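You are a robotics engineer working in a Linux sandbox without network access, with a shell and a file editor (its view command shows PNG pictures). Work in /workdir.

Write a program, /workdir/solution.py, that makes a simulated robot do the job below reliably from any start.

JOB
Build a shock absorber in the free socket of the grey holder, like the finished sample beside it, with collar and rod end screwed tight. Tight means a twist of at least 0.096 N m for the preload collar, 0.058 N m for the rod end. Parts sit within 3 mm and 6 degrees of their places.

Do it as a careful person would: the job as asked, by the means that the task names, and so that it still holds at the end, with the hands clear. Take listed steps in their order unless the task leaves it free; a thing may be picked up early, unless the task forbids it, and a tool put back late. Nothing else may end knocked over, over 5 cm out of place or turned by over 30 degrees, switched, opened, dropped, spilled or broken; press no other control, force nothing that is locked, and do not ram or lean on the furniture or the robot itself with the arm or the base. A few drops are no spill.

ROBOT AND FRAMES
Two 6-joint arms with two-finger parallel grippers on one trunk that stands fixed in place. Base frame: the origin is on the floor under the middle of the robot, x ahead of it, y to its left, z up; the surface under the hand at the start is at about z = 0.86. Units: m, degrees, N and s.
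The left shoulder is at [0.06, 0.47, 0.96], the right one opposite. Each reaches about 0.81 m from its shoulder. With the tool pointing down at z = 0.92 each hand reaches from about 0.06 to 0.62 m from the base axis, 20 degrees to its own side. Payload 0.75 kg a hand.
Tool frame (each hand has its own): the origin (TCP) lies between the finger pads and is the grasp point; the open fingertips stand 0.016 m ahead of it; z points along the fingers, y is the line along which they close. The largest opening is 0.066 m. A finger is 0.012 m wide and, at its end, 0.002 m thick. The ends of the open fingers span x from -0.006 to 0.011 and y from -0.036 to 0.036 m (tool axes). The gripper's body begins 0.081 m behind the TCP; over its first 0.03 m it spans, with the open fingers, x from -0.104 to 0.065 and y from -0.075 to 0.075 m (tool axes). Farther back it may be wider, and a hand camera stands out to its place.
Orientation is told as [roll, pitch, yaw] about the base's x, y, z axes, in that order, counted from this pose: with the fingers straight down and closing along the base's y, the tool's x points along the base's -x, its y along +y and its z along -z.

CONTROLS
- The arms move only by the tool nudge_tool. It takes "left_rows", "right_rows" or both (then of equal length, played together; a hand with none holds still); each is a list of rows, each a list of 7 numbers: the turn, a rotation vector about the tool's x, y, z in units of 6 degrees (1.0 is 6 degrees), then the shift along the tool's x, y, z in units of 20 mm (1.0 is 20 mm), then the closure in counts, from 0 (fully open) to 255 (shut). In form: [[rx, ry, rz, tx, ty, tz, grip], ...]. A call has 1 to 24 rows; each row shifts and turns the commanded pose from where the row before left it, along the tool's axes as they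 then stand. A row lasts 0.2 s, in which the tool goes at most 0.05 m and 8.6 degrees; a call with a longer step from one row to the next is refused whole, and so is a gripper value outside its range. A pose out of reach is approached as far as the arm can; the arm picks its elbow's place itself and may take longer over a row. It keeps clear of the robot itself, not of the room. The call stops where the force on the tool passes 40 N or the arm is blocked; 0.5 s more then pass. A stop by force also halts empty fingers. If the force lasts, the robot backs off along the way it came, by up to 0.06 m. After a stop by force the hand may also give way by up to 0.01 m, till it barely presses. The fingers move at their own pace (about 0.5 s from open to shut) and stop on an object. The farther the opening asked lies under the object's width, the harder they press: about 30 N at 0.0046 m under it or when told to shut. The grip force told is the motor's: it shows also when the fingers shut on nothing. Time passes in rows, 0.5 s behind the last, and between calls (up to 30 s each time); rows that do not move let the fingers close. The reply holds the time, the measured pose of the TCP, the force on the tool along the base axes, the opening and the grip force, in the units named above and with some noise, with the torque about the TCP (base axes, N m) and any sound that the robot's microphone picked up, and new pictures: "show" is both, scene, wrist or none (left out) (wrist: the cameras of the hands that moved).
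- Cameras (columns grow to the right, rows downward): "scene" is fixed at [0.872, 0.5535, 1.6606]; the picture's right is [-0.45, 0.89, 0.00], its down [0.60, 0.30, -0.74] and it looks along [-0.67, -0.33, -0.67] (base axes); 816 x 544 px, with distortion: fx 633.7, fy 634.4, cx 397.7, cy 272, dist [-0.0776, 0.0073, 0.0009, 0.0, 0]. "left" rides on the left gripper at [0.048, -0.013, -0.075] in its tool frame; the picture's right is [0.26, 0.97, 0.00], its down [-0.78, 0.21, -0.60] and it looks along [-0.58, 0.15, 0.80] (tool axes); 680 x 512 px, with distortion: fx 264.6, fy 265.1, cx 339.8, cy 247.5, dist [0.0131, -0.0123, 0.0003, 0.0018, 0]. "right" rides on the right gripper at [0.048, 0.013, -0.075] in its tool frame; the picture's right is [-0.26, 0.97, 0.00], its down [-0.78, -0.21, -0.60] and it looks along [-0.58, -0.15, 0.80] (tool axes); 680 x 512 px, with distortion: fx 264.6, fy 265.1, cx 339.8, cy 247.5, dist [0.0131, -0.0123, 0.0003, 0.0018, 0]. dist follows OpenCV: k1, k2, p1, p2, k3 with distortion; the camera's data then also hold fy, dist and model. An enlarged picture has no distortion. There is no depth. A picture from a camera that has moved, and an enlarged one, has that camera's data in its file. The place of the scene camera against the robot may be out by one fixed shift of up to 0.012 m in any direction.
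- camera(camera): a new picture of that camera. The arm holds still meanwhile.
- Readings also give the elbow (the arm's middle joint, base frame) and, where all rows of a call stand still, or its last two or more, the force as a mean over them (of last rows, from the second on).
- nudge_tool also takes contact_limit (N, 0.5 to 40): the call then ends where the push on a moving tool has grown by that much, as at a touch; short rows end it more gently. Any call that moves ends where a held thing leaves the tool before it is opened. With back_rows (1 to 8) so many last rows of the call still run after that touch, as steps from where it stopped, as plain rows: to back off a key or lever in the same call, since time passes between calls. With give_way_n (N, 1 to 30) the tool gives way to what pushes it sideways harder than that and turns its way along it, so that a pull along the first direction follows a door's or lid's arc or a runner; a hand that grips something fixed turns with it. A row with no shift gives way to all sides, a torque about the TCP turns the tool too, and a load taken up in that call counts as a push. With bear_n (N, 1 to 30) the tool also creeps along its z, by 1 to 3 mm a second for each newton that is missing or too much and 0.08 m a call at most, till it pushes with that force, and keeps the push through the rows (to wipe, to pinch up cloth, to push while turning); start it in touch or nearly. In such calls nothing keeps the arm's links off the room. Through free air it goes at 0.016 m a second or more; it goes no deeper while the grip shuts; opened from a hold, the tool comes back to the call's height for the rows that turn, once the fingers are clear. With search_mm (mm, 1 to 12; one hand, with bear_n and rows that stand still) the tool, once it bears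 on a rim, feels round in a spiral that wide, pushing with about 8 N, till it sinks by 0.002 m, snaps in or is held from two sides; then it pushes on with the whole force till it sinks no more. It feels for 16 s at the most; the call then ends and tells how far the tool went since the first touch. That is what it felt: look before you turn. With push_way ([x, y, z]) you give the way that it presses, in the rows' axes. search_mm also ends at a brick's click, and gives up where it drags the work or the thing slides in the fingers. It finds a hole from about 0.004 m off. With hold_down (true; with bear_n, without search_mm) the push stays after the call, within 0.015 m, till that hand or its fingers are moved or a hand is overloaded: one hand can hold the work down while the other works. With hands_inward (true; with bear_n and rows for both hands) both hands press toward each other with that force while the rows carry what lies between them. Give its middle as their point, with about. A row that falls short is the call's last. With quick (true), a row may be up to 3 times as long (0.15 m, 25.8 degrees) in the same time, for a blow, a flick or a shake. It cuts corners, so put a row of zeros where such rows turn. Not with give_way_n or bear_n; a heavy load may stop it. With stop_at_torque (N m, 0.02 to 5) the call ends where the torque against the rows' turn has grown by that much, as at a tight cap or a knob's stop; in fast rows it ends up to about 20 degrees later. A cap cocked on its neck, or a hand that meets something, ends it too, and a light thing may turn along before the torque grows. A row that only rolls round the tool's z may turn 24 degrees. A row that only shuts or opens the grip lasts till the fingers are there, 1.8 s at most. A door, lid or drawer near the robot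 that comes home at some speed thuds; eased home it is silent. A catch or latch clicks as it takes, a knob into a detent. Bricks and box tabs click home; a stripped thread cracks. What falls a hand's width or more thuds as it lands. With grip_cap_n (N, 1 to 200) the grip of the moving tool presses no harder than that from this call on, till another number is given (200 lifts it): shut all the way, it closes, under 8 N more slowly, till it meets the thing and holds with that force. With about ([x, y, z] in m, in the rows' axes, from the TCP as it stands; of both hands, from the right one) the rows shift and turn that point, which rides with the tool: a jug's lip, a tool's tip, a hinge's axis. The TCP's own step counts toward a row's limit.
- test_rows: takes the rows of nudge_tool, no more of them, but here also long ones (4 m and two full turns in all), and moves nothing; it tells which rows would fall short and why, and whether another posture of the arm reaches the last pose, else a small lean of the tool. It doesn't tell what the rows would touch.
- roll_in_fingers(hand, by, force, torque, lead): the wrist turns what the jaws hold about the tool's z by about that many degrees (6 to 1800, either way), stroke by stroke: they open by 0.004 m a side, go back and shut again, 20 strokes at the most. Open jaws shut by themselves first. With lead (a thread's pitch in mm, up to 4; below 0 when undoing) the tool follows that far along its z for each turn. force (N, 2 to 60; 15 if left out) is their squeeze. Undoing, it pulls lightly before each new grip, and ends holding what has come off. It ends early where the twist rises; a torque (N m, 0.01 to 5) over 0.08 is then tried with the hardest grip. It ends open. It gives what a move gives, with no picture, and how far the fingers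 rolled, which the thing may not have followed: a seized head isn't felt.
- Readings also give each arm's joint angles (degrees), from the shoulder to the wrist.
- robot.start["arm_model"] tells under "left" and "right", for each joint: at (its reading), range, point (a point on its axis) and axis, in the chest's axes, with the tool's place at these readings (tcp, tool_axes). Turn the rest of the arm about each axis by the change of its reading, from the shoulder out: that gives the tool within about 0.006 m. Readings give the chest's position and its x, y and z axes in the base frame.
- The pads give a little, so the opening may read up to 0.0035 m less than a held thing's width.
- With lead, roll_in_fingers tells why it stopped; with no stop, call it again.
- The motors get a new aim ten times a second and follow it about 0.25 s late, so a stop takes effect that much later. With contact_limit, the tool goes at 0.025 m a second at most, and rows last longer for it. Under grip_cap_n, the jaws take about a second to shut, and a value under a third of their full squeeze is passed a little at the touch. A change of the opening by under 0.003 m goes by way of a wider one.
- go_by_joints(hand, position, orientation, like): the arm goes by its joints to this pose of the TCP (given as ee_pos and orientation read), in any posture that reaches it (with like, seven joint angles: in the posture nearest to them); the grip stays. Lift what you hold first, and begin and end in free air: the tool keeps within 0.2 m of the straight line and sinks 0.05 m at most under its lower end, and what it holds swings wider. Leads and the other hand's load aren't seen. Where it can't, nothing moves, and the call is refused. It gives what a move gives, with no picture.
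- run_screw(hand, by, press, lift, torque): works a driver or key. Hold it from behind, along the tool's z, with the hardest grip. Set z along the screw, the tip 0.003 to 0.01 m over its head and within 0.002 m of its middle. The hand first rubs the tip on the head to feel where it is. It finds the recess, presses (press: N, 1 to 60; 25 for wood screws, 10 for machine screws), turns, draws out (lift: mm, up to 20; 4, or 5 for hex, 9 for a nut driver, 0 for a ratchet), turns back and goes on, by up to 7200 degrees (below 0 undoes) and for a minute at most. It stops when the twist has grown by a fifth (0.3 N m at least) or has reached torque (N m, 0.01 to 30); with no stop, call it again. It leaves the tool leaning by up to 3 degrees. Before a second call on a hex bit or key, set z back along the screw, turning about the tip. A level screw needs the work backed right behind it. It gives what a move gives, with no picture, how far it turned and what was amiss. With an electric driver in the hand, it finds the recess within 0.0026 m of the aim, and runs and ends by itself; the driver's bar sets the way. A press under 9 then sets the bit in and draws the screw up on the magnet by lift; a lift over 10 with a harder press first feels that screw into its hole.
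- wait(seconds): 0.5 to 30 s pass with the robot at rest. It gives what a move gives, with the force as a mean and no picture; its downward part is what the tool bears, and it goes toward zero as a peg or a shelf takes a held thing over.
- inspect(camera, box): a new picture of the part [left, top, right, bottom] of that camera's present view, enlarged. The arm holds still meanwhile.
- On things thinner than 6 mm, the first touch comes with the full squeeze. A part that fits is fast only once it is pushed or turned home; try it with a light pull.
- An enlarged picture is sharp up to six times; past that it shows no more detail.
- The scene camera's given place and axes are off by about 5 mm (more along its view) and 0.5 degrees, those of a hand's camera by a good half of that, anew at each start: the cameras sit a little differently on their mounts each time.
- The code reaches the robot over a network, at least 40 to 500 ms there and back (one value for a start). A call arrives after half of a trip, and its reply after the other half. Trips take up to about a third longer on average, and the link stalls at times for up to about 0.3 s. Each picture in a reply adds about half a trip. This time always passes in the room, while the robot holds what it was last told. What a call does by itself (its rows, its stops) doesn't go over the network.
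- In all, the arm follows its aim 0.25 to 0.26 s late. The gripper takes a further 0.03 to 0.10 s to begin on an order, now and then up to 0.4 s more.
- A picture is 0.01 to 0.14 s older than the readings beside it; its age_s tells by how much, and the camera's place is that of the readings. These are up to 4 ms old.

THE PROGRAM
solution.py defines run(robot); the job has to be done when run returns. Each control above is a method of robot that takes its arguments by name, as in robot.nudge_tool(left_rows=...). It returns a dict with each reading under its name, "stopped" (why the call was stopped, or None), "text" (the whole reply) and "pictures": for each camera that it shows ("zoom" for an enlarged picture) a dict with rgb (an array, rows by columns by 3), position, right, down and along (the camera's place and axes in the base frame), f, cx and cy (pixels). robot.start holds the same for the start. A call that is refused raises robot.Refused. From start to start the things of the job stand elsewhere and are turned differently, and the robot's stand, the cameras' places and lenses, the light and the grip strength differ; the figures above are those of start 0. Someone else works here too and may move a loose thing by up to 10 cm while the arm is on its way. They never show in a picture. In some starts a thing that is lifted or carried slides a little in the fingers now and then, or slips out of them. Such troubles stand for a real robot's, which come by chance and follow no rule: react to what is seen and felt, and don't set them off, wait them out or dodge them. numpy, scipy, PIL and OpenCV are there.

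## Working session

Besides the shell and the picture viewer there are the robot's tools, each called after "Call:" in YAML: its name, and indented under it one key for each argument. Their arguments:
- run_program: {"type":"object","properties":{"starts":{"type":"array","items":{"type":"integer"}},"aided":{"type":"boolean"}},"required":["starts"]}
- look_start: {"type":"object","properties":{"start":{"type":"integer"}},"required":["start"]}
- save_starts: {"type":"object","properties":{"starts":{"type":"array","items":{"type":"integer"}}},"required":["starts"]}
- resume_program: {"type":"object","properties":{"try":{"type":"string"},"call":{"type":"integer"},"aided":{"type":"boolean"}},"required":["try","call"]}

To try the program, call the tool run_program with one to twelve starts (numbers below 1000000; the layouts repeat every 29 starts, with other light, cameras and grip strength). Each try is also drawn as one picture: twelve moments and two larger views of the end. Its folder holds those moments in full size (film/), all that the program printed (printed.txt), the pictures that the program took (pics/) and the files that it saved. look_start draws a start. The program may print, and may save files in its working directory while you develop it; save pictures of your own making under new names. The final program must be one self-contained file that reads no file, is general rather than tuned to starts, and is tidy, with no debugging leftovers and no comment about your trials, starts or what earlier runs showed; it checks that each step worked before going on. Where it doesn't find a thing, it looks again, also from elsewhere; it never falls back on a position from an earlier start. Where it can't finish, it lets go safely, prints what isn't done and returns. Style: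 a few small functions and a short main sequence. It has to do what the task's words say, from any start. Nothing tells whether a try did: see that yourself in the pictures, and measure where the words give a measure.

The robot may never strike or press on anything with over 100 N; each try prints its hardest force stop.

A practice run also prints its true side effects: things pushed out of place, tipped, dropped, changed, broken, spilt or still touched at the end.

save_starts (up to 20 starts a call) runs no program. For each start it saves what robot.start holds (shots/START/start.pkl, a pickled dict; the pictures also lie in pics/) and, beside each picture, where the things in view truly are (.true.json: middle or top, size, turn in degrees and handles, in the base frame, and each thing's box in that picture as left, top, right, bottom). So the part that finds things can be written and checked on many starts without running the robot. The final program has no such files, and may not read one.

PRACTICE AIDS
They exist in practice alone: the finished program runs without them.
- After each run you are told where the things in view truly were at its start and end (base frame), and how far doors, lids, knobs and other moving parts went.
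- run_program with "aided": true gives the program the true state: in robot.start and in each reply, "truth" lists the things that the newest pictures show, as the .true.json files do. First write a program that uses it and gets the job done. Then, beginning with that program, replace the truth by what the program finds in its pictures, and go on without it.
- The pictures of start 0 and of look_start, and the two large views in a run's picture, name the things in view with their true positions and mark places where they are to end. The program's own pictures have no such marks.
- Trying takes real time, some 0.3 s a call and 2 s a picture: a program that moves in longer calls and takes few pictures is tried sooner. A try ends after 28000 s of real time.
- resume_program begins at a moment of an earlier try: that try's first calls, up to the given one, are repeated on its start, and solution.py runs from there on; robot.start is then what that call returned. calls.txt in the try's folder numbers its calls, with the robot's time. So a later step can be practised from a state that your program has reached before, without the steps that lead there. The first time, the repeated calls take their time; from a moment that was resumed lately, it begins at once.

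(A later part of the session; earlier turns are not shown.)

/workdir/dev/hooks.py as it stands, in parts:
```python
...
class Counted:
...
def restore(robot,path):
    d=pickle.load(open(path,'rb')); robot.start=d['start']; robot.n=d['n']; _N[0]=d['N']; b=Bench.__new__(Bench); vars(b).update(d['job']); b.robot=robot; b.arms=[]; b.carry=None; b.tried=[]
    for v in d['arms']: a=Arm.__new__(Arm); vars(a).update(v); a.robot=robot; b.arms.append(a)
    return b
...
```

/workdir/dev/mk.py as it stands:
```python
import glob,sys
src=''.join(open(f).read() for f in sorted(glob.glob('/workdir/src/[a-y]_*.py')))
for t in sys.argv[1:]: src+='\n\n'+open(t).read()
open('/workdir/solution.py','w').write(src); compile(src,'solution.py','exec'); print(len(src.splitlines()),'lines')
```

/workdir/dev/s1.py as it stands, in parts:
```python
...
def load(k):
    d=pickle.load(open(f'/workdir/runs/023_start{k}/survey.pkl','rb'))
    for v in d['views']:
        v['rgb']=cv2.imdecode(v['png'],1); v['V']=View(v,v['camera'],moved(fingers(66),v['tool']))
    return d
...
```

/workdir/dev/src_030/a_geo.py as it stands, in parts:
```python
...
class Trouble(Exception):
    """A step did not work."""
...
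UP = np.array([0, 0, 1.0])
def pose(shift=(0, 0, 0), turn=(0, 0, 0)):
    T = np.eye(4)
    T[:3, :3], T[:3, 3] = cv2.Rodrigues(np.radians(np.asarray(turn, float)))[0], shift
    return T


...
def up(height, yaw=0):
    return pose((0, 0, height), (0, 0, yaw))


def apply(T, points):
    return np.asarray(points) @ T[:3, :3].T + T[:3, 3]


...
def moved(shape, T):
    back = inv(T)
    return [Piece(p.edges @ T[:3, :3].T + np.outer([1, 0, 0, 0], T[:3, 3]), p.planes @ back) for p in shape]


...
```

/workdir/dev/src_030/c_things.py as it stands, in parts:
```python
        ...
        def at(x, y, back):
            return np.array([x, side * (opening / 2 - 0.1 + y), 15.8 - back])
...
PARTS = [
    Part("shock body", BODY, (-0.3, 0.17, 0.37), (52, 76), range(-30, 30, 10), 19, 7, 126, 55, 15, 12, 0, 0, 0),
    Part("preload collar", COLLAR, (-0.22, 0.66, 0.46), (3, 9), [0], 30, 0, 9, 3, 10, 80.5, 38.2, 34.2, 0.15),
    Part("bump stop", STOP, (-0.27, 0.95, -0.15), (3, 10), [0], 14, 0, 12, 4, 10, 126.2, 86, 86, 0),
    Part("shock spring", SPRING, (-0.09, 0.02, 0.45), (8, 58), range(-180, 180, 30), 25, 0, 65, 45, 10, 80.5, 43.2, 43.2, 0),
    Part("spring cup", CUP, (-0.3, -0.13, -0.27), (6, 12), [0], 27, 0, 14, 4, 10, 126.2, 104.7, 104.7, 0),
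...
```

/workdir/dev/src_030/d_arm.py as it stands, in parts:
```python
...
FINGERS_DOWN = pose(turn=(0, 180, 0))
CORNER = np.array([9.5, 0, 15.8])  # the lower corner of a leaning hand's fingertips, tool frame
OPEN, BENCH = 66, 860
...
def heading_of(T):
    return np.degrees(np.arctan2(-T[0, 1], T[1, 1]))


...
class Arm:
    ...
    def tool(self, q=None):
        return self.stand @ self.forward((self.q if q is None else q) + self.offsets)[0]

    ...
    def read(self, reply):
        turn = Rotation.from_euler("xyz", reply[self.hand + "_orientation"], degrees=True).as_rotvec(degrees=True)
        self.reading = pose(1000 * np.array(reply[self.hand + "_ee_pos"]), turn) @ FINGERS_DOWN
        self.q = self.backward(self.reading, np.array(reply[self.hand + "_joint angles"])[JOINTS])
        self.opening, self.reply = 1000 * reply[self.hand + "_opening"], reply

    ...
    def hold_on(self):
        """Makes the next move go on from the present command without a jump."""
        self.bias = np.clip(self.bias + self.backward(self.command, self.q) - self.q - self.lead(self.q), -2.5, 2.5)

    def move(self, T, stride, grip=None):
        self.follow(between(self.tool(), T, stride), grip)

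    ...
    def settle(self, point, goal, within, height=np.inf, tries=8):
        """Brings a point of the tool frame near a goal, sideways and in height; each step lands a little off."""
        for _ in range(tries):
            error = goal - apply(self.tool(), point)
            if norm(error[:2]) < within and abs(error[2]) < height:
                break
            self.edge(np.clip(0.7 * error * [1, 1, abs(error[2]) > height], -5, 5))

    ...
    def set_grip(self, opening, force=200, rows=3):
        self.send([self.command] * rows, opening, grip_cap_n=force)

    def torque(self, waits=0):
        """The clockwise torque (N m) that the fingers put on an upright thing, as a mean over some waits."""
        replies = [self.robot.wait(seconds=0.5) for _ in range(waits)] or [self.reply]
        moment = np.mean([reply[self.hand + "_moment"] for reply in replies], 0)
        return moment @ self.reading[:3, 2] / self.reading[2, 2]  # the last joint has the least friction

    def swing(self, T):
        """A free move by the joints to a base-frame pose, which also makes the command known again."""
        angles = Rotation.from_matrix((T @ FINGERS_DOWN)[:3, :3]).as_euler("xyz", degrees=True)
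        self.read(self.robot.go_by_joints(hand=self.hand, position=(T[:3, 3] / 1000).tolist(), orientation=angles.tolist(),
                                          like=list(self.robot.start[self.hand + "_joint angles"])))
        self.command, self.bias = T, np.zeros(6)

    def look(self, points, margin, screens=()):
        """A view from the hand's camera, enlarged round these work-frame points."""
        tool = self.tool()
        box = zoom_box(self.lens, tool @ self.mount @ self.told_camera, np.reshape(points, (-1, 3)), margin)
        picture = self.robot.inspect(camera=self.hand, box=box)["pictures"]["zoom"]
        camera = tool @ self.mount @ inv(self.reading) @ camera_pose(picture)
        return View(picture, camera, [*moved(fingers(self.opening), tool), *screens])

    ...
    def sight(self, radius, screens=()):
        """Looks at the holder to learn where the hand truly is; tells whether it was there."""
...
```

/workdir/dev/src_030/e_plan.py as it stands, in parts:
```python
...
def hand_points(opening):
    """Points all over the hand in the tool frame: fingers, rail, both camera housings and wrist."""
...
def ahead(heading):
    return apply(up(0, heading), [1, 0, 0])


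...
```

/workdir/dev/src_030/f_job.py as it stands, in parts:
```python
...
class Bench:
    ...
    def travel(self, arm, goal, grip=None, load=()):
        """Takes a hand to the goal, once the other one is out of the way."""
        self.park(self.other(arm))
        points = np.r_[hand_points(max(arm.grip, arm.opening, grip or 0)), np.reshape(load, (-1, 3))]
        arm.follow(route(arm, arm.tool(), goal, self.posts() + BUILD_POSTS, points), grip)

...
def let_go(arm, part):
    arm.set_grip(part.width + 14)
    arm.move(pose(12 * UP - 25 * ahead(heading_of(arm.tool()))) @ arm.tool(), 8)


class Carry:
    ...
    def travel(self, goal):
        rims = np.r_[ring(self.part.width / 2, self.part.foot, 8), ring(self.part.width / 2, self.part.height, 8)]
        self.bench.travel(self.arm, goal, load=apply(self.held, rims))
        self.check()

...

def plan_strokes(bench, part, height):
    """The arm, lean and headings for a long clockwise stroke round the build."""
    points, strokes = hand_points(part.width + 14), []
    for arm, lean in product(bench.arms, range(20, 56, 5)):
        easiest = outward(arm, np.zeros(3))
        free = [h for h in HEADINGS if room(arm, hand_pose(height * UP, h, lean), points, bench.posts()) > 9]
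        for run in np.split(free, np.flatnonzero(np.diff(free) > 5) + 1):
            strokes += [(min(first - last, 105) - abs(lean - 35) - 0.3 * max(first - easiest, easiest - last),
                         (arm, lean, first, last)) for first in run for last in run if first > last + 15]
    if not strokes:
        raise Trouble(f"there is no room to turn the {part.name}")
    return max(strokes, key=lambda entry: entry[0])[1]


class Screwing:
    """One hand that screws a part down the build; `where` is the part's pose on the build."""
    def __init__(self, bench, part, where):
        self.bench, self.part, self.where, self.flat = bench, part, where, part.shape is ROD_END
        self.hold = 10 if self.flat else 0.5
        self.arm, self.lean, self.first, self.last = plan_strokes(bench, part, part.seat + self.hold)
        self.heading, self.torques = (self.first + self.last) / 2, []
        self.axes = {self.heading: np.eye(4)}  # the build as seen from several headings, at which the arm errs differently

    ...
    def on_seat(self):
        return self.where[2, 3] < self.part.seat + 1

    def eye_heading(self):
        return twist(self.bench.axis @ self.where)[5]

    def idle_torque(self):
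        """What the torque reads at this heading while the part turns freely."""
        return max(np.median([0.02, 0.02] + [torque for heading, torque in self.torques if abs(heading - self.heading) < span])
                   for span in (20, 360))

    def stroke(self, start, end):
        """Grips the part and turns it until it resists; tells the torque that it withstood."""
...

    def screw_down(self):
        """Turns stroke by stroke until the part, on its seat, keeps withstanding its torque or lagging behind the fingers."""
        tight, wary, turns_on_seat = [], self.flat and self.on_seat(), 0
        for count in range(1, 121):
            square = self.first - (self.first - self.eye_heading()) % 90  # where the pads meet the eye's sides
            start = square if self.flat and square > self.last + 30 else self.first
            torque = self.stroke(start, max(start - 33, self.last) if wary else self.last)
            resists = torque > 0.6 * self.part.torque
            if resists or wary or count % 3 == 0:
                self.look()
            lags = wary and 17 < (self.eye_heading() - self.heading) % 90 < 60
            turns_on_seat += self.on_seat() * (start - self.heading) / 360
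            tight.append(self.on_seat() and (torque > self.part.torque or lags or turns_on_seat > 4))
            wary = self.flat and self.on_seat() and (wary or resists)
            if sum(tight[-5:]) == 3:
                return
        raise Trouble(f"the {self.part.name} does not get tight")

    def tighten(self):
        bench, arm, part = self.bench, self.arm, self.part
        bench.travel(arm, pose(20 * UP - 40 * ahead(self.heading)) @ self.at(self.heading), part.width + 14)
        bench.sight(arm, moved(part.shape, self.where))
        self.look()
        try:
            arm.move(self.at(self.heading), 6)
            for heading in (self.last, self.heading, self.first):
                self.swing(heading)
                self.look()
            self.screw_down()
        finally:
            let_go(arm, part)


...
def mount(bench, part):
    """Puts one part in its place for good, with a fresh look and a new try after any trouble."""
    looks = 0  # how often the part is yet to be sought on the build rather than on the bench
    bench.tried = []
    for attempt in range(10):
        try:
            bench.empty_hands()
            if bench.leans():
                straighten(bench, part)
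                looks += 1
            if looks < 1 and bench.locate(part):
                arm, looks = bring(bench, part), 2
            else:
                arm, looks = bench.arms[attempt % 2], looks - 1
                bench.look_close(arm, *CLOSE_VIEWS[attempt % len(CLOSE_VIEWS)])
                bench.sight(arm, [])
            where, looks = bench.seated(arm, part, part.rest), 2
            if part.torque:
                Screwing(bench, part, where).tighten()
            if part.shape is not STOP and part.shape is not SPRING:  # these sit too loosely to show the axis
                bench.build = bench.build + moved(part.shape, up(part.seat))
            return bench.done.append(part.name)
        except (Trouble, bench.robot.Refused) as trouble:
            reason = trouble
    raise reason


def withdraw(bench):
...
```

View /workdir/runs/030_start169/film.png

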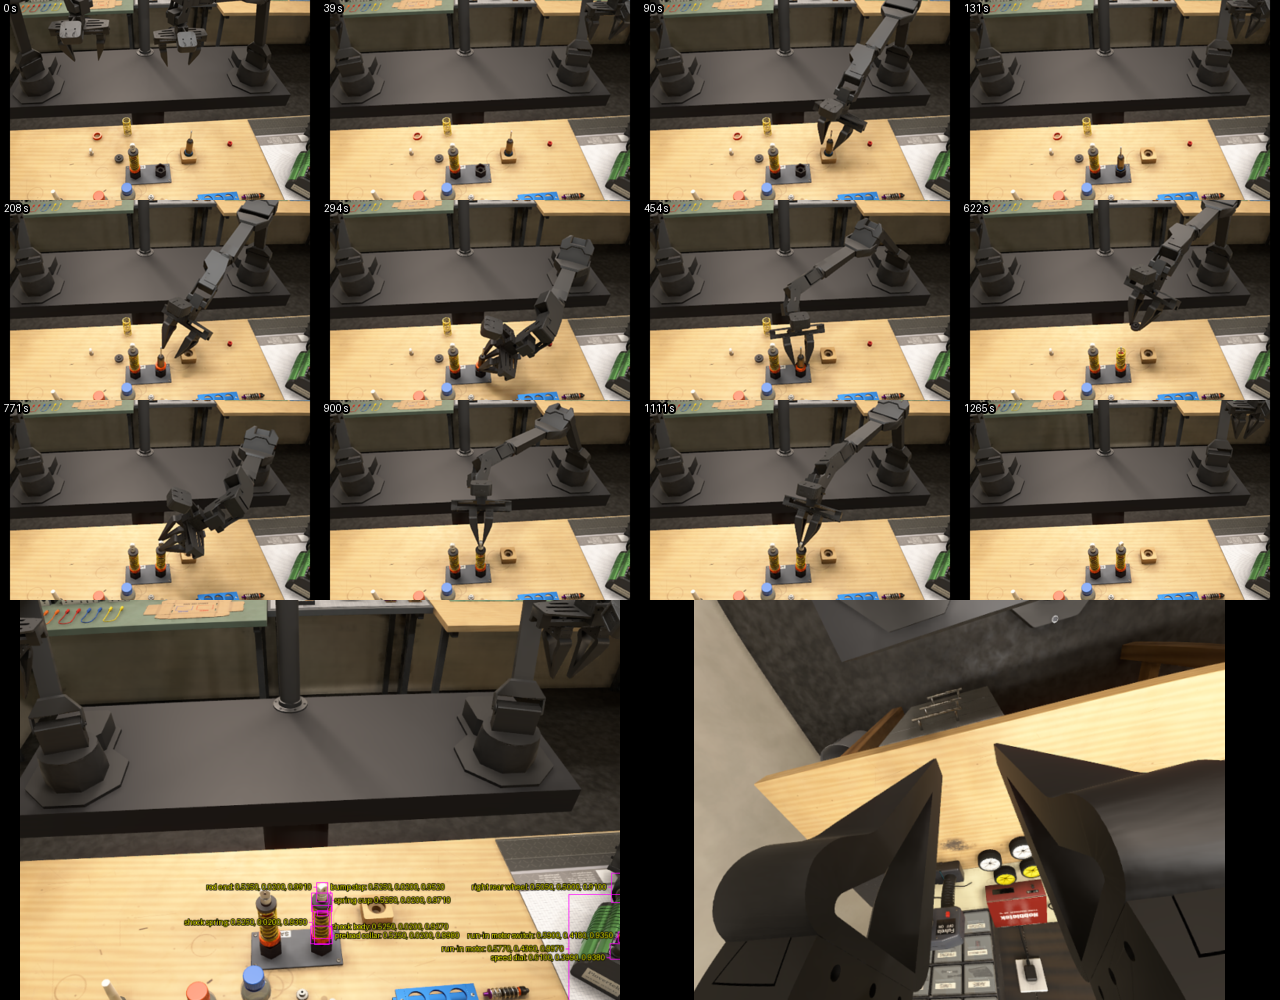

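```bash
cd /workdir; tail -6 runs/030_start168/calls.txt | cut -c1-150; cat dev/r1.py; awk '/saved before_end/{f=1} f' runs/030_start168/log.txt | grep -E "^(stroke|torque|look|plan_strokes|!!|== saved)" | cut -c1-130 | tail -22
```

```text
707 1092.3 s inspect
708 1092.7 s inspect
709 1094.3 s nudge_tool
710 1095.9 s nudge_tool
711 1100.1 s nudge_tool
712 1101.0 s go_by_joints
def run(robot):
    now=robot.start; robot=Counted(robot); bench=restore(robot,'/workdir/runs/025_start128/before_end.pkl')
    for a in bench.arms:
        a.read(now)
        if a.hand=='left': a.command=a.forward(a.q+a.lead(a.q))[0]; a.grip=27
        else: a.command=pose((250, a.side * 420, BENCH + 290)) @ FINGERS_DOWN
    bench.places.pop('rod end',None); bench.locate=lambda part: False
    _mount(bench,PARTS[-1]); withdraw(bench)
look h 0 z 119.3 lag 0 axis [ 0.9 -0.2 -0. ] tilt 0.6
stroke 90>0  0.00 tq [0, -0.07] idle -0.03 off [ 0.3 -0.7 -0.7]
stroke 90>0  0.00 tq [0, -0.05] idle -0.03 off [ 0.7 -0.5 -1.2]
stroke 90>0  0.00 tq [0, -0.05] idle -0.03 off [-0.  -1.   0.6]
look h 0 z 118.4 lag 3 axis [ 0.5 -0.3  0.1] tilt 0.4
torque mean 0.03 open 6.3 grip 22.9
torque mean 0.04 open 6.3 grip 22.7
stroke 93>31  0.08 tq [0, 0.06] idle -0.03 off [ 0.8 -0.6 -0.8]
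look h 31 z 119.0 lag 3 axis [ 0.9  0.1 -0.1] tilt 0.2
torque mean 0.05 open 6.5 grip 23.1
stroke 34>1  0.08 tq [0, 0.04] idle -0.03 off [-1.9 -0.6  0.6]
look h 1 z 118.9 lag 10 axis [ 0.5 -0.3 -0.1] tilt 0.4
torque mean 0.04 open 12.6 grip 23.1
stroke 101>68  0.07 tq [0, 0.19] idle -0.03 off [-0.   1.2  1.1]
look h 68 z 118.5 lag 6 axis [ 0.4 -0.3 -0.2] tilt 0.2
stroke 74>41  0.00 tq [0, -0.02] idle -0.03 off [-0.6 -0.5 -1.1]
look h 41 z 118.9 lag 34 axis [ 0.9 -0.1 -0.2] tilt 0.2
torque mean 0.01 open 13.7 grip 22.9
stroke 75>42  0.04 tq [0, 0.07] idle -0.03 off [-1.4  1.1 -0.2]
look h 42 z 118.6 lag 29 axis [ 0.6 -0.2 -0.3] tilt 0.3
stroke 71>38  0.00 tq [0, -0.04] idle -0.03 off [ 0.4 -0.2  0.2]
look h 38 z 118.8 lag 34 axis [ 0.6  0.  -0.4] tilt 0.4
```

```bash
cd /workdir; cat > dev/r2.py <<'E'
def run(robot):
    now=robot.start; robot=Counted(robot); bench=restore(robot,'/workdir/runs/030_start168/before_end.pkl')
    for a in bench.arms:
        a.read(now); a.command=pose((250, a.side * 420, BENCH + 290)) @ FINGERS_DOWN
    bench.places.pop('rod end',None); part=PARTS[-1]; arm=bench.arms[0]
    globals()['plan_strokes']=lambda *a:(arm,35,15,-85)
    s=Screwing(bench,part,up(119))
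    bench.travel(arm, pose(20 * UP - 40 * ahead(s.heading)) @ s.at(s.heading), part.width + 14)
    bench.sight(arm, moved(part.shape, s.where)); s.look(); arm.move(s.at(s.heading),6)
    for h in (-60,-20,10): s.swing(h); s.look()
    def sweep(sign,n,step=5):
        h=(s.eye_heading()+60)%90-60
        s.swing(h); arm.settle(CORNER, apply(s.at(h), CORNER), 1, 1.8, 4); arm.hold_on(); arm.set_grip(0); out=[]
        for k in range(n+1):
            if k: s.swing(h+sign*step*k,0,free=False)
            out.append(f"{heading_of(arm.tool()):.0f}:{100*arm.torque(8):.0f}")
        o=arm.opening; s.swing(s.heading,grip=27,free=False); s.where=s.where@up(0,s.heading-h); s.look()
        builtins.print(f"eye {h:.0f} open {o:.1f}",' '.join(out),f"-> eye {(s.eye_heading()+60)%90-60:.0f}")
    sweep(-1,4); sweep(1,9)
    for i in range(5): sweep(1,6,8)
    sweep(-1,6,8)
    let_go(arm,part)
E
python3 dev/mk.py dev/hooks.py dev/r2.py
```

```text
1286 lines
```

Call:
resume_program:
  try: "030_start168"
  call: 712

```text
start 168: the program crashed; ended at 1120 s after 15 calls; force stops 0; side effects: shock end is still touched; picture: runs/031_start168/film.png
truly, at the start (base frame, m): shock body middle [0.375, 0.058, 0.925], turned -90.0 degrees; bump stop middle [0.372, 0.135, 0.866], turned -36.0 degrees; shock spring middle [0.269, -0.084, 0.892], turned -139.0 degrees; spring cup middle [0.292, 0.019, 0.867], turned -146.0 degrees; preload collar middle [0.33, -0.078, 0.865], turned -112.0 degrees; rod end middle [0.464, -0.208, 0.873], turned 78.0 degrees; finished shock absorber middle [0.425, -0.102, 0.936], turned -90.0 degrees; oil bottle cap middle [0.535, -0.182, 0.954], turned -112.0 degrees; oil bottle cap middle [0.518, -0.118, 0.954],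 turned -65.0 degrees; felt dauber middle [0.502, -0.303, 0.895], turned -90.0 degrees; shock oil bottle middle [0.535, -0.182, 0.909], turned -112.0 degrees; shock oil bottle middle [0.518, -0.118, 0.909], turned -65.0 degrees; tin of tyre dressing middle [0.52, -0.35, 0.864], turned -90.0 degrees; block of solder cups middle [0.568, -0.242, 0.872], turned -76.0 degrees; pinion gear middle [0.497, -0.061, 0.865], turned -40.0 degrees; pinion gear middle [0.513, -0.022, 0.865], turned -90.0 degrees
truly, at the end (base frame, m): shock body middle [0.425, -0.027, 0.927], turned -90.0 degrees; bump stop middle [0.425, -0.026, 0.953], turned -31.0 degrees; shock spring middle [0.426, -0.026, 0.936], turned -129.0 degrees; spring cup middle [0.425, -0.024, 0.971], turned -146.0 degrees; preload collar middle [0.425, -0.029, 0.899], turned -103.0 degrees; rod end middle [0.425, -0.022, 0.991], turned -18.0 degrees; finished shock absorber middle [0.425, -0.102, 0.936], turned -90.0 degrees; oil bottle cap middle [0.518, -0.118, 0.954], turned -65.0 degrees; pinion gear middle [0.497, -0.061, 0.865], turned -40.0 degrees; pinion gear middle [0.513, -0.022, 0.865], turned -90.0 degrees; shock oil bottle middle [0.518, -0.118, 0.909], turned -65.0 degrees; pinion gear middle [0.536, -0.072, 0.865], turned 10.0 degrees; oil bottle cap middle [0.535, -0.182, 0.954], turned -112.0 degrees; shock stand middle [0.53, 0.11, 0.877], turned -90.0 degrees; shock oil bottle middle [0.535, -0.182, 0.909], turned -112.0 degrees; spare battery middle [0.595, 0.05, 0.872], turned -97.0 degrees
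truly, parts that move: right rear wheel turns from 0 (shut) to 360 (open) degrees: -0 at the start, -0 to -0 on the way, -0 at the end; spur gear turns from 0 (shut) to 360 (open) degrees: -0 at the start, -0 to -0 on the way, -0 at the end; motor spindle turns from 0 (shut) to 360 (open) degrees: 0.1 at the start, 0.1 to 0.1 on the way, 0.1 at the end; speed dial turns from 0 (shut) to 180 (open) degrees: 0 at the start, 0 to 0 on the way, 0 at the end
trouble: the build leans in its socket
Traceback (most recent call last):
  File "solution.py", line 1274, in run
    for h in (-60,-20,10): s.swing(h); s.look()
                                       ~~~~~~^^
  File "solution.py", line 1204, in g
    try: r=f(*a,**k)
           ~^^^^^^^^
  File "solution.py", line 1025, in look
    self.where = self.bench.seated(self.arm, self.part, self.where[2, 3])
                 ~~~~~~~~~~~~~~~~~^^^^^^^^^^^^^^^^^^^^^^^^^^^^^^^^^^^^^^^
  File "solution.py", line 1204, in g
    try: r=f(*a,**k)
           ~^^^^^^^^
  File "solution.py", line 784, in seated
    raise Trouble("the build leans in its socket")
<run_path>.Trouble: the build leans in its socket
```

```bash
cd /workdir; cut -c1-200 runs/031_start168/log.txt
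```

```text
route 18 rows least room 23 ends 65 23
travel err [-0.1  3.3  1.3] l n=427 t=1105 corner [-32.1  25.8 150.3] F [-3.5, 6.7, -1.0] open 27.3 q [ 59  25  68 -15  59  31]
  fit146 sight HOLDER 0.79 off [ 0.4  0.2 -0.4 -0.2 -0.1 -0.1] at [ 0.4  0.2 -0.4]
learn left offsets [ 0.  -0.1 -0.2 -1.6 -2.3 -1.5] origin [437.9 -26.6 860.8  -0.1  -0.2   0.2]
  fit147 find_axis BUILD 0.52 off [ 0.4 -0.1 -0.4 -0.2 -0.2  0.3] at [ 0.4 -0.1 -0.4]
  fit148 seated ROD_END 0.86 off [ 0.1  0.8  0.2  0.3 -0.  -5. ] at [ -0.7   0.6 118.7]
seated rod end [ -0.8   0.4 119.2   0.3   0.1  70. ]
look h -35 z 119.2 lag 15 axis [ 0.   0.3 -0.4] tilt 0.2
  fit149 find_axis BUILD 0.53 off [ 0.1 -0.9 -0.  -0.3 -0.1  0.1] at [ 0.5 -1.  -0.4]
  fit150 seated ROD_END 0.88 off [ 0.3  0.5 -0.1  0.8  0.6 -5.1] at [ -0.6   0.3 118.6]
seated rod end [ -0.5   0.4 119.    0.3   1.   69.9]
look h -60 z 119.0 lag 40 axis [-0.2 -0.  -0.4] tilt 0.5
  fit151 find_axis BUILD 0.53 off [-1.   0.9  0.2  0.2  0.3  0. ] at [-0.6  0.9 -0.3]
  fit152 seated ROD_END 0.87 off [ 0.   0.6 -0.2  0.1 -0.2 -3.1] at [ -0.8   1.  118.6]
seated rod end [ -0.5   0.2 118.8   0.2  -0.1  71.9]
look h -20 z 118.8 lag 2 axis [-0.2  0.8 -0.3] tilt 0.2
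  fit153 find_axis BUILD 0.29 off [-0.3  0.8 -0.1 -0.  -0.5 -0.2] at [-0.9  1.6 -0.4]
  fit154 find_axis BUILD 0.26 off [-0.2  0.9 -0.6  0.4 -0.7 -0. ] at [-0.8  1.8 -0.9]
  fit155 find_axis BUILD 0.51 off [ 0.3  0.8 -0.6  0.  -0.6  0.1] at [ 0.3 -0.3  0.4]
!! TROUBLE in seated : the build leans in its socket
```

```bash
cd /workdir; python3 - <<'E'
s=open('dev/r2.py').read()
s=s.replace("for h in (-60,-20,10)","for h in (-80,-50,-20,-10)")
s=s.replace("def sweep(sign,n,step=5):\n        h=(s.eye_heading()+60)%90-60\n","def sweep(sign,n,step=5):\n        h=(s.eye_heading()+100)%90-100\n        if sign>0: n=min(n,int((-8-h)/step))\n        if sign>0 and n<2: h-=90; n=6\n")
s=s.replace("(s.eye_heading()+60)%90-60","(s.eye_heading()+100)%90-100")
s=s.replace("""    sweep(-1,4); sweep(1,9)
    for i in range(5): sweep(1,6,8)
    sweep(-1,6,8)
""","""    sweep(-1,8); sweep(1,9)
    for i in range(4): sweep(1,6,8)
    sweep(-1,5,8)
""")
open('dev/r2.py','w').write(s)
E
python3 dev/mk.py dev/hooks.py dev/r2.py
```

```text
1288 lines
```

Call:
resume_program:
  try: "030_start168"
  call: 712

```text
start 168: the program ran to its end; ended at 1736 s after 518 calls; force stops 0; side effects: none; picture: runs/032_start168/film.png
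truly, at the start (base frame, m): shock body middle [0.375, 0.058, 0.925], turned -90.0 degrees; bump stop middle [0.372, 0.135, 0.866], turned -36.0 degrees; shock spring middle [0.269, -0.084, 0.892], turned -139.0 degrees; spring cup middle [0.292, 0.019, 0.867], turned -146.0 degrees; preload collar middle [0.33, -0.078, 0.865], turned -112.0 degrees; rod end middle [0.464, -0.208, 0.873], turned 78.0 degrees; finished shock absorber middle [0.425, -0.102, 0.936], turned -90.0 degrees; oil bottle cap middle [0.535, -0.182, 0.954], turned -112.0 degrees; oil bottle cap middle [0.518, -0.118, 0.954], turned -65.0 degrees; felt dauber middle [0.502, -0.303, 0.895], turned -90.0 degrees; shock oil bottle middle [0.535, -0.182, 0.909], turned -112.0 degrees; shock oil bottle middle [0.518, -0.118, 0.909], turned -65.0 degrees; tin of tyre dressing middle [0.52, -0.35, 0.864], turned -90.0 degrees; block of solder cups middle [0.568, -0.242, 0.872], turned -76.0 degrees; pinion gear middle [0.497, -0.061, 0.865], turned -40.0 degrees; pinion gear middle [0.513, -0.022, 0.865], turned -90.0 degrees
truly, at the end (base frame, m): shock body middle [0.425, -0.03, 0.927], turned -93.0 degrees; bump stop middle [0.425, -0.03, 0.952], turned -36.0 degrees; shock spring middle [0.426, -0.03, 0.936], turned -127.0 degrees; spring cup middle [0.425, -0.03, 0.971], turned -138.0 degrees; preload collar middle [0.425, -0.03, 0.899], turned -106.0 degrees; rod end middle [0.425, -0.03, 0.991], turned 85.0 degrees; finished shock absorber middle [0.425, -0.102, 0.936], turned -90.0 degrees; oil bottle cap middle [0.518, -0.118, 0.954], turned -65.0 degrees; pinion gear middle [0.513, -0.022, 0.865], turned -90.0 degrees; pinion gear middle [0.497, -0.061, 0.865], turned -40.0 degrees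; shock oil bottle middle [0.518, -0.118, 0.909], turned -65.0 degrees; pinion gear middle [0.536, -0.072, 0.865], turned 10.0 degrees; shock stand middle [0.53, 0.11, 0.877], turned -90.0 degrees; oil bottle cap middle [0.535, -0.182, 0.954], turned -112.0 degrees; spare battery middle [0.595, 0.05, 0.872], turned -97.0 degrees; shock oil bottle middle [0.535, -0.182, 0.909], turned -112.0 degrees
truly, parts that move: left rear wheel turns from 0 (shut) to 360 (open) degrees: -0 at the start, -0 to -0 on the way, -0 at the end; right rear wheel turns from 0 (shut) to 360 (open) degrees: -0 at the start, -0 to -0 on the way, -0 at the end; spur gear turns from 0 (shut) to 360 (open) degrees: -0 at the start, -0 to -0 on the way, -0 at the end; run-in motor switch slides from 0 (shut) to 8 (open) mm: 0 at the start, 0 to 0 on the way, 0 at the end
eye -16 open 6.7 -16:1 -21:1 -25:6 -30:6 -35:8 -40:7 -45:11 -50:9 -55:17 -> eye -49
eye -49 open 6.3 -50:-3 -45:-1 -40:-6 -35:-7 -30:-4 -25:-5 -20:-5 -15:-6 -10:-5 -> eye -11
eye -101 open 12.0 -101:-1 -94:-6 -86:-6 -78:-7 -69:-7 -61:-5 -53:-3 -> eye -93
eye -93 open 12.4 -92:1 -86:-5 -78:-5 -70:-5 -62:-7 -54:-2 -46:-3 -> eye -50
eye -50 open 12.2 -51:-3 -43:-5 -35:-0 -27:2 -19:-0 -11:2 -> eye -12
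eye -102 open 6.3 -102:2 -95:-1 -87:2 -79:-0 -71:2 -62:1 -55:3 -> eye -56
eye -56 open 6.3 -56:2 -63:-3 -71:-3 -79:-1 -87:3 -95:1 -> eye -94
```

```bash
cd /workdir; python3 - <<'E'
p='src/f_job.py'; s=open(p).read()
def rep(a,b):
    global s
    assert s.count(a)==1,a
    s=s.replace(a,b)
rep('''def plan_strokes(bench, part, height):
    """The arm, lean and headings for a long clockwise stroke round the build."""
    points, strokes = hand_points(part.width + 14), []
''','''def plan_strokes(bench, part, height, wanted=()):
    """The arm, lean and headings for a long clockwise stroke round the build, if possible from a wanted heading on."""
    points, strokes = hand_points(part.width + 14), []
''')
rep('''            strokes += [(min(first - last, 105) - abs(lean - 35) - 0.3 * max(first - easiest, easiest - last),
                         (arm, lean, first, last)) for first in run for last in run if first > last + 15]
''','''            strokes += [(min(first - last, 105) - abs(lean - 35) - 0.3 * max(first - easiest, easiest - last)
                         + 100 * any(last + 35 < heading < first + 10 for heading in wanted), (arm, lean, first, last))
                        for first in run for last in run if first > last + 15]
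''')
rep('''        self.arm, self.lean, self.first, self.last = plan_strokes(bench, part, part.seat + self.hold)
''','''        self.arm, self.lean, self.first, self.last = plan_strokes(bench, part, part.seat + self.hold, self.on_faces())
''')
rep('''    def idle_torque(self):''','''    def on_faces(self):
        """The headings at which the pads meet the faces of a seated eye, which give more purchase than its rim."""
        return [self.eye_heading() % 180 + turn for turn in (90, -90, -270) if self.flat and self.on_seat()]

    def start_heading(self):
        """Where the next stroke begins; an eye is taken squarely."""
        squares = self.on_faces() + [self.first - (self.first - self.eye_heading()) % 90] * self.flat
        return next((min(heading, self.first) for heading in squares if self.last + 30 < heading < self.first + 15), self.first)

    def idle_torque(self):''')
old=s[s.index("    def screw_down(self):"):s.index("    def tighten(self):")]
new='''    def screw_down(self):
        """Turns until the part, on its seat, keeps resisting or lagging behind; tells whether its torque was felt."""
        tight, torques, wary, turns_on_seat = [], [], self.flat and self.on_seat(), 0
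        for count in range(1, 121):
            start = self.start_heading()
            torques.append(self.stroke(start, max(start - 33, self.last) if wary else self.last))
            resists = torques[-1] > 0.6 * self.part.torque
            if resists or wary or count % 3 == 0:
                self.look()
            lags = wary and 17 < (self.eye_heading() - self.heading) % 90 < 60
            turns_on_seat += self.on_seat() * (start - self.heading) / 360
            tight.append(self.on_seat() and (torques[-1] > self.part.torque or lags or turns_on_seat > 4))
            wary = self.flat and self.on_seat() and (wary or resists)
            if sum(tight[-5:]) == 3:
                return sorted(torques[-5:])[-2] > self.part.torque
        raise Trouble(f"the {self.part.name} does not get tight")

'''
rep(old,new)
rep('''            self.screw_down()
        finally:
            let_go(arm, part)
''','''            return self.screw_down()
        finally:
            let_go(arm, part)


def screw_tight(bench, part, where):
    """Screws the part home, and takes a fresh hold if the fingers slipped before they felt its torque."""
    screwing = Screwing(bench, part, where)
    if not screwing.tighten():
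        Screwing(bench, part, screwing.where).tighten()
''')
rep("                Screwing(bench, part, where).tighten()\n","                screw_tight(bench, part, where)\n")
open(p,'w').write(s)
E
cat > dev/r2.py <<'E'
def run(robot):
    now=robot.start; robot=Counted(robot); bench=restore(robot,'/workdir/runs/030_start168/before_end.pkl')
    for a in bench.arms:
        a.read(now); a.command=pose((250, a.side * 420, BENCH + 290)) @ FINGERS_DOWN
    bench.places.pop('rod end',None); part=PARTS[-1]
    print(Screwing(bench,part,up(118.8,72)).tighten()); withdraw(bench)
E
python3 dev/mk.py dev/hooks.py dev/r2.py
```

```text
1286 lines
```

Call:
resume_program:
  try: "030_start168"
  call: 712

```text
start 168: the program ran to its end; ended at 1184 s after 63 calls; force stops 0; side effects: none; picture: runs/033_start168/film.png
truly, at the start (base frame, m): shock body middle [0.375, 0.058, 0.925], turned -90.0 degrees; bump stop middle [0.372, 0.135, 0.866], turned -36.0 degrees; shock spring middle [0.269, -0.084, 0.892], turned -139.0 degrees; spring cup middle [0.292, 0.019, 0.867], turned -146.0 degrees; preload collar middle [0.33, -0.078, 0.865], turned -112.0 degrees; rod end middle [0.464, -0.208, 0.873], turned 78.0 degrees; finished shock absorber middle [0.425, -0.102, 0.936], turned -90.0 degrees; oil bottle cap middle [0.535, -0.182, 0.954], turned -112.0 degrees; oil bottle cap middle [0.518, -0.118, 0.954], turned -65.0 degrees; felt dauber middle [0.502, -0.303, 0.895], turned -90.0 degrees; shock oil bottle middle [0.535, -0.182, 0.909], turned -112.0 degrees; shock oil bottle middle [0.518, -0.118, 0.909], turned -65.0 degrees; tin of tyre dressing middle [0.52, -0.35, 0.864], turned -90.0 degrees; block of solder cups middle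 [0.568, -0.242, 0.872], turned -76.0 degrees; pinion gear middle [0.497, -0.061, 0.865], turned -40.0 degrees; pinion gear middle [0.513, -0.022, 0.865], turned -90.0 degrees
truly, at the end (base frame, m): shock body middle [0.425, -0.03, 0.927], turned -91.0 degrees; bump stop middle [0.425, -0.03, 0.952], turned -33.0 degrees; shock spring middle [0.426, -0.03, 0.935], turned -132.0 degrees; spring cup middle [0.425, -0.03, 0.971], turned -151.0 degrees; preload collar middle [0.425, -0.03, 0.898], turned -104.0 degrees; rod end middle [0.425, -0.03, 0.991], turned -66.0 degrees; body clip middle [0.308, 0.504, 0.964], turned -43.0 degrees; body clip middle [0.305, 0.5, 0.947], turned -43.0 degrees; body clip middle [0.362, 0.457, 0.958], turned -43.0 degrees; body clip middle [0.358, 0.455, 0.946], turned -43.0 degrees; left rear wheel middle [0.295, 0.551, 0.91], turned to -0.0 degrees (shut 0.0, open 360.0); right rear wheel middle [0.405, 0.45, 0.91], turned to -0.0 degrees (shut 0.0, open 360.0); spur gear middle [0.411, 0.512, 0.925], turned to -0.0 degrees (shut 0.0, open 360.0); run-in motor switch middle [0.49, 0.368, 0.935], slid to 0.0 (shut 0.0, open 0.008); run-in motor middle [0.477, 0.386, 0.897], turned -43.0 degrees; car battery middle [0.433, 0.572, 0.902], turned -43.0 degrees
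truly, parts that move: left rear wheel turns from 0 (shut) to 360 (open) degrees: -0 at the start, -0 to -0 on the way, -0 at the end; right rear wheel turns from 0 (shut) to 360 (open) degrees: -0 at the start, -0 to -0 on the way, -0 at the end; spur gear turns from 0 (shut) to 360 (open) degrees: -0 at the start, -0 to -0 on the way, -0 at the end; run-in motor switch slides from 0 (shut) to 8 (open) mm: 0 at the start, 0 to 0 on the way, 0 at the end
True
```

```bash
cd /workdir; grep -E "^(stroke|torque|look|plan_strokes|!!|== saved)" runs/033_start168/log.txt | cut -c1-130 | tail -32
```

```text
plan_strokes left (40, np.int64(0), np.int64(-105))
look h -52 z 119.2 lag 31 axis [-0.7  1.5 -0.3] tilt 0.7
look h -105 z 118.6 lag -4 axis [-1.6  0.6  0. ] tilt 0.8
look h -52 z 118.9 lag 31 axis [-0.7  1.7 -0.4] tilt 1.0
look h 0 z 118.7 lag -15 axis [-1.   2.6 -0.2] tilt 0.6
torque mean 0.10 open 6.7 grip 23.0
stroke -15>-48  0.08 tq [0, 0.24] idle 0.02 off [-0.1  0.1 -0.1]
look h -48 z 118.9 lag 5 axis [-0.7  1.7 -0.3] tilt 0.9
torque mean 0.16 open 8.6 grip 23.1
stroke -43>-76 STUCK 0.14 tq [0, 0.20] idle 0.02 off [ 0.2  1.2 -1.9]
look h -76 z 119.0 lag 17 axis [-0.9  1.2 -0.3] tilt 1.1
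torque mean 0.16 open 10.3 grip 22.6
stroke -58>-91 STUCK 0.14 tq [0, 0.24] idle 0.02 off [-0.6  0.6  2.4]
look h -91 z 119.0 lag 26 axis [-1.2  0.9 -0.3] tilt 1.0
torque mean 0.11 open 10.5 grip 23.2
stroke -65>-98  0.09 tq [0, 0.20] idle 0.02 off [-0.6  0.2  1.5]
look h -98 z 119.1 lag 34 axis [-1.2  0.8  0. ] tilt 1.0
```

```bash
cd /workdir; python3 - <<'E'
import pickle,numpy as np
s=pickle.load(open('shots/0/start.pkl','rb'))
m=s['arm_model']['left']
for k in m: print(k,np.round(m[k],3).tolist())
E
sed -n 1,200p dev/mock.py | head -70; tail -25 runs/028_start152/log.txt | cut -c1-160; ls runs/028_start152/pics | tail -5; ls runs/028_start152/film
```

```text
at [-34.66, 1.9, 0.0, 86.09, -0.05, 93.68, -34.58]
range [[-175.0, 175.0], [-104.0, 70.0], [0.0, 0.0], [2.0, 178.0], [-175.0, 175.0], [-105.0, 126.0], [-175.0, 175.0]]
point [[0.06, 0.47, -0.048], [0.06, 0.47, 0.0], [0.06, 0.47, 0.0], [0.117, 0.509, 0.298], [0.282, 0.623, 0.305], [0.364, 0.68, 0.308], [0.361, 0.678, 0.204]]
axis [[0.0, 0.0, -1.0], [-0.569, 0.823, 0.0], [0.0, 0.0, 0.0], [-0.569, 0.823, 0.0], [-0.822, -0.568, -0.035], [-0.569, 0.822, 0.001], [0.024, 0.016, 1.0]]
"""Smoke test: ideal arms, blank pictures, every fit returns what is expected."""
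import sys,os,pickle,json,numpy as np,copy,time
k=sys.argv[1] if len(sys.argv)>1 else '3'
os.makedirs(f'/tmp/mock_start{k}',exist_ok=True); os.chdir(f'/tmp/mock_start{k}')
G={'__name__':'sol'}; exec(compile(open('/workdir/solution.py').read(),'solution.py','exec'),G); globals().update({k:v for k,v in G.items() if k not in('print','k','__name__')})
S=pickle.load(open(f'/workdir/shots/{k}/start.pkl','rb')); S['truth']=json.load(open(f'/workdir/shots/{k}/pics/000_scene.true.json'))['things']
G['_fit' if '_fit' in G else 'fit']=lambda view,shape,expected,start,spread,reach=8: Fit(expected,.8,np.diag([.1]*6)**2)
G['scan']=lambda view,shape,guesses,*a,**k: (guesses[len(guesses)//2] if shape is G['BODY'] and len(guesses)==6 else guesses[3] if shape is G['BODY'] else guesses[0],)*2
TR={x['name']:1000*np.array(x['centre']) for c in('scene','left','right') for x in json.load(open(f'/workdir/shots/{k}/pics/000_{c}.true.json'))['things']}
O=TR['shock body']+[50,-88,0]
def lp(view,part,area):
    if part is G['SAMPLE_SPRING']: return np.array([(O+[0,-72,0])*[1,1,0]])
    return np.array([(TR[part.name]-O)*[1,1,0]])
G['likely_places']=lp
G['PARTS'][:]=[p._replace(rest=p.seat) for p in G['PARTS']]
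class R:
    class Refused(Exception): pass
    def __init__(s):
        s.start=S; s.o={k:v for k,v in S.items() if k!='pictures'}; s.o['stopped']=None; s.o['text']=''; s.a={h:Arm(s,h) for h in('left','right')}; s.cmd={h:a.command for h,a in s.a.items()}; s.calls=0; s.turned=0
    def put(s,h,stopped=None):
        a=s.a[h]; q=a.backward(s.cmd[h],a.q); assert np.abs(a.forward(q)[0]-s.cmd[h]).max()<3,('out of reach',h,s.cmd[h]); q=q-a.sag(q); q=a.true=np.clip(getattr(a,'true',q),q-STICK,q+STICK); a.q=q; T=a.forward(q)[0]; a.reading=T
        j=np.zeros(7); j[JOINTS]=q; s.o.update({h+'_ee_pos':list(T[:3,3]/1000),h+'_orientation':list(Rotation.from_matrix((T@FINGERS_DOWN)[:3,:3]).as_euler('xyz',degrees=True)),h+'_joint angles':list(j),'stopped':stopped}); s.calls+=1
        return dict(s.o)
    def nudge_tool(s,left_rows=None,right_rows=None,**o):
        h='left' if left_rows else 'right'; rows=np.array(left_rows or right_rows); assert 1<=len(rows)<=24 and np.isfinite(rows).all()
        for r in rows:
            assert norm(r[:3])*6<=8.6 and norm(r[3:6])*20<=50 and 0<=r[6]<=255,r
            s.cmd[h]=s.cmd[h]@pose(r[3:6]*20,r[:3]*6); s.put(h); s.calls-=1
        s.o[h+'_opening']=max(.0659*(1-r[6]/255),getattr(s,'width',.024)); s.o['t']+=.2*len(rows)+.7
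        s.turned=s.turned+1 if r[6]==255 else s.turned; s.o[h+'_moment']=[0,0,.3*(s.turned%16>12)]
        return s.put(h)
    def go_by_joints(s,hand,position,orientation,**o):
        s.cmd[hand]=pose(1000*np.array(position),Rotation.from_euler('xyz',orientation,degrees=True).as_rotvec(degrees=True))@FINGERS_DOWN; return s.put(hand)
    def inspect(s,camera,box):
        p=dict(S['pictures'][camera]); assert box[2]>box[0] and box[3]>box[1]
        if camera!='scene':
            T=s.a[camera].reading@s.a[camera].told_camera; p.update(position=T[:3,3]/1000,right=T[:3,0],down=T[:3,1],along=T[:3,2])
        s.calls+=1; return dict(s.o,pictures={'zoom':p},truth=S['truth'])
    def camera(s,camera): return dict(s.o,pictures={camera:s.inspect(camera,[0,0,1,1])['pictures']['zoom']})
    def wait(s,seconds): return dict(s.o)
r=R(); t=time.time()
try: G['run'](r)
finally: print('calls',r.calls,'robot time %.0f'%r.o['t'],'cpu %.0f'%(time.time()-t))
  fit327 sight HOLDER 0.69 off [-0.5  0.   0.8  0.2 -0.1  0.1] at [-0.5  0.   0.8]
learn right offsets [ 0.  -0.  -0.1 -1.3  0.7  1.2] origin [426.3  17.5 860.5   0.5   0.4  -0.5]
likely_places shock body [[36, -277], [-84, 39], [65, -174], [71, -204]]
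  fit328 survey BODY 0.17 off [17.5  2.7  0.1  0.  -0.  -7. ] at [  52.6 -283.5    0.1]
  fit329 survey BODY 0.12 off [-3.   9.1  0.2 -0.  -0.   0. ] at [-85.5  48.8   0.2]
  fit330 survey BODY 0.17 off [26.6  2.5  0.3 -0.2  0.  -2.7] at [  91.8 -176.5    0.3]
route 14 rows least room 63 ends 73 63
route 14 rows least room 62 ends 62 73
travel err [-0.8 -1.3 -1.5] l n=656 t=948 corner [-140.1   59.1  238.8] F [-2.3, 7.3, -4.0] open 66.1 q [ 73  11  71 -28  87  69]
  fit331 sight HOLDER 0.74 off [-0.9  0.5  1.1  0.2  0.  -0.4] at [-0.9  0.5  1.1]
learn left offsets [-0.  -0.2 -0.1 -0.1  2.2  1.7] origin [419.8  19.1 862.1  -0.2  -0.3  -0.1]
likely_places shock body [[-93, 123], [-95, 71], [31, -246], [58, -151]]
  fit332 survey BODY 0.10 off [ 0.7 13.7  0.1 -0.  -0.  -6.7] at [-87.3 135.8   0.1]
  fit333 survey BODY 0.14 off [12.2 18.9  0.3  0.1 -0.   1.6] at [-86.2  91.4   0.3]
  fit334 survey BODY 0.30 off [ 42.6 -16.    1.9   0.2   0.    1.1] at [  59.7 -281.7    1.9]
route 14 rows least room 63 ends 73 63
route 16 rows least room 59 ends 64 59
travel err [-1.9 -2.1 -2.6] r n=664 t=960 corner [-121.9  -42.2  167.4] F [-1.5, -6.2, -0.8] open 66.1 q [ 73  12  86 -34  60  64]
  fit335 sight HOLDER 0.68 off [-0.5 -0.6 -0.2 -0.   0.2  0.1] at [-0.5 -0.6 -0.2]
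learn right offsets [ 0.   0.  -0.2 -1.3  0.7  1.2] origin [425.8  16.8 860.4   0.5   0.5  -0.5]
  fit336 seated BODY 0.11 off [-0.5 -1.2 -2.2 -0.1 -0.2  6.8] at [-0.3 -1.3 -5.2]
  fit337 seated BODY 0.24 off [ -1.3   6.3 -10.3   0.2   0.6   0.8] at [ -3.3   5.4 -10.3]
!! TROUBLE in seated : the shock body is not seen in its place
route 16 rows least room 59 ends 59 63
== end real 1478 cpu 164
720_zoom.png
721_zoom.json
721_zoom.png
722_zoom.json
722_zoom.png
00_0s.png
01_40s.png
02_76s.png
03_117s.png
04_172s.png
05_244s.png
06_304s.png
07_423s.png
08_583s.png
09_722s.png
10_846s.png
11_967s.pngTraceback (most recent call last):
  File "<stdin>", line 4, in <module>
    return _wrapfunc(a, 'round', decimals=decimals, out=out)
    return _wrapit(obj, method, *args, **kwds)
    result = getattr(arr, method)(*args, **kwds)
numpy._core._exceptions._UFuncOutputCastingError: Cannot cast ufunc 'multiply' output from dtype('float64') to dtype('bool') with casting rule 'same_kind'
```

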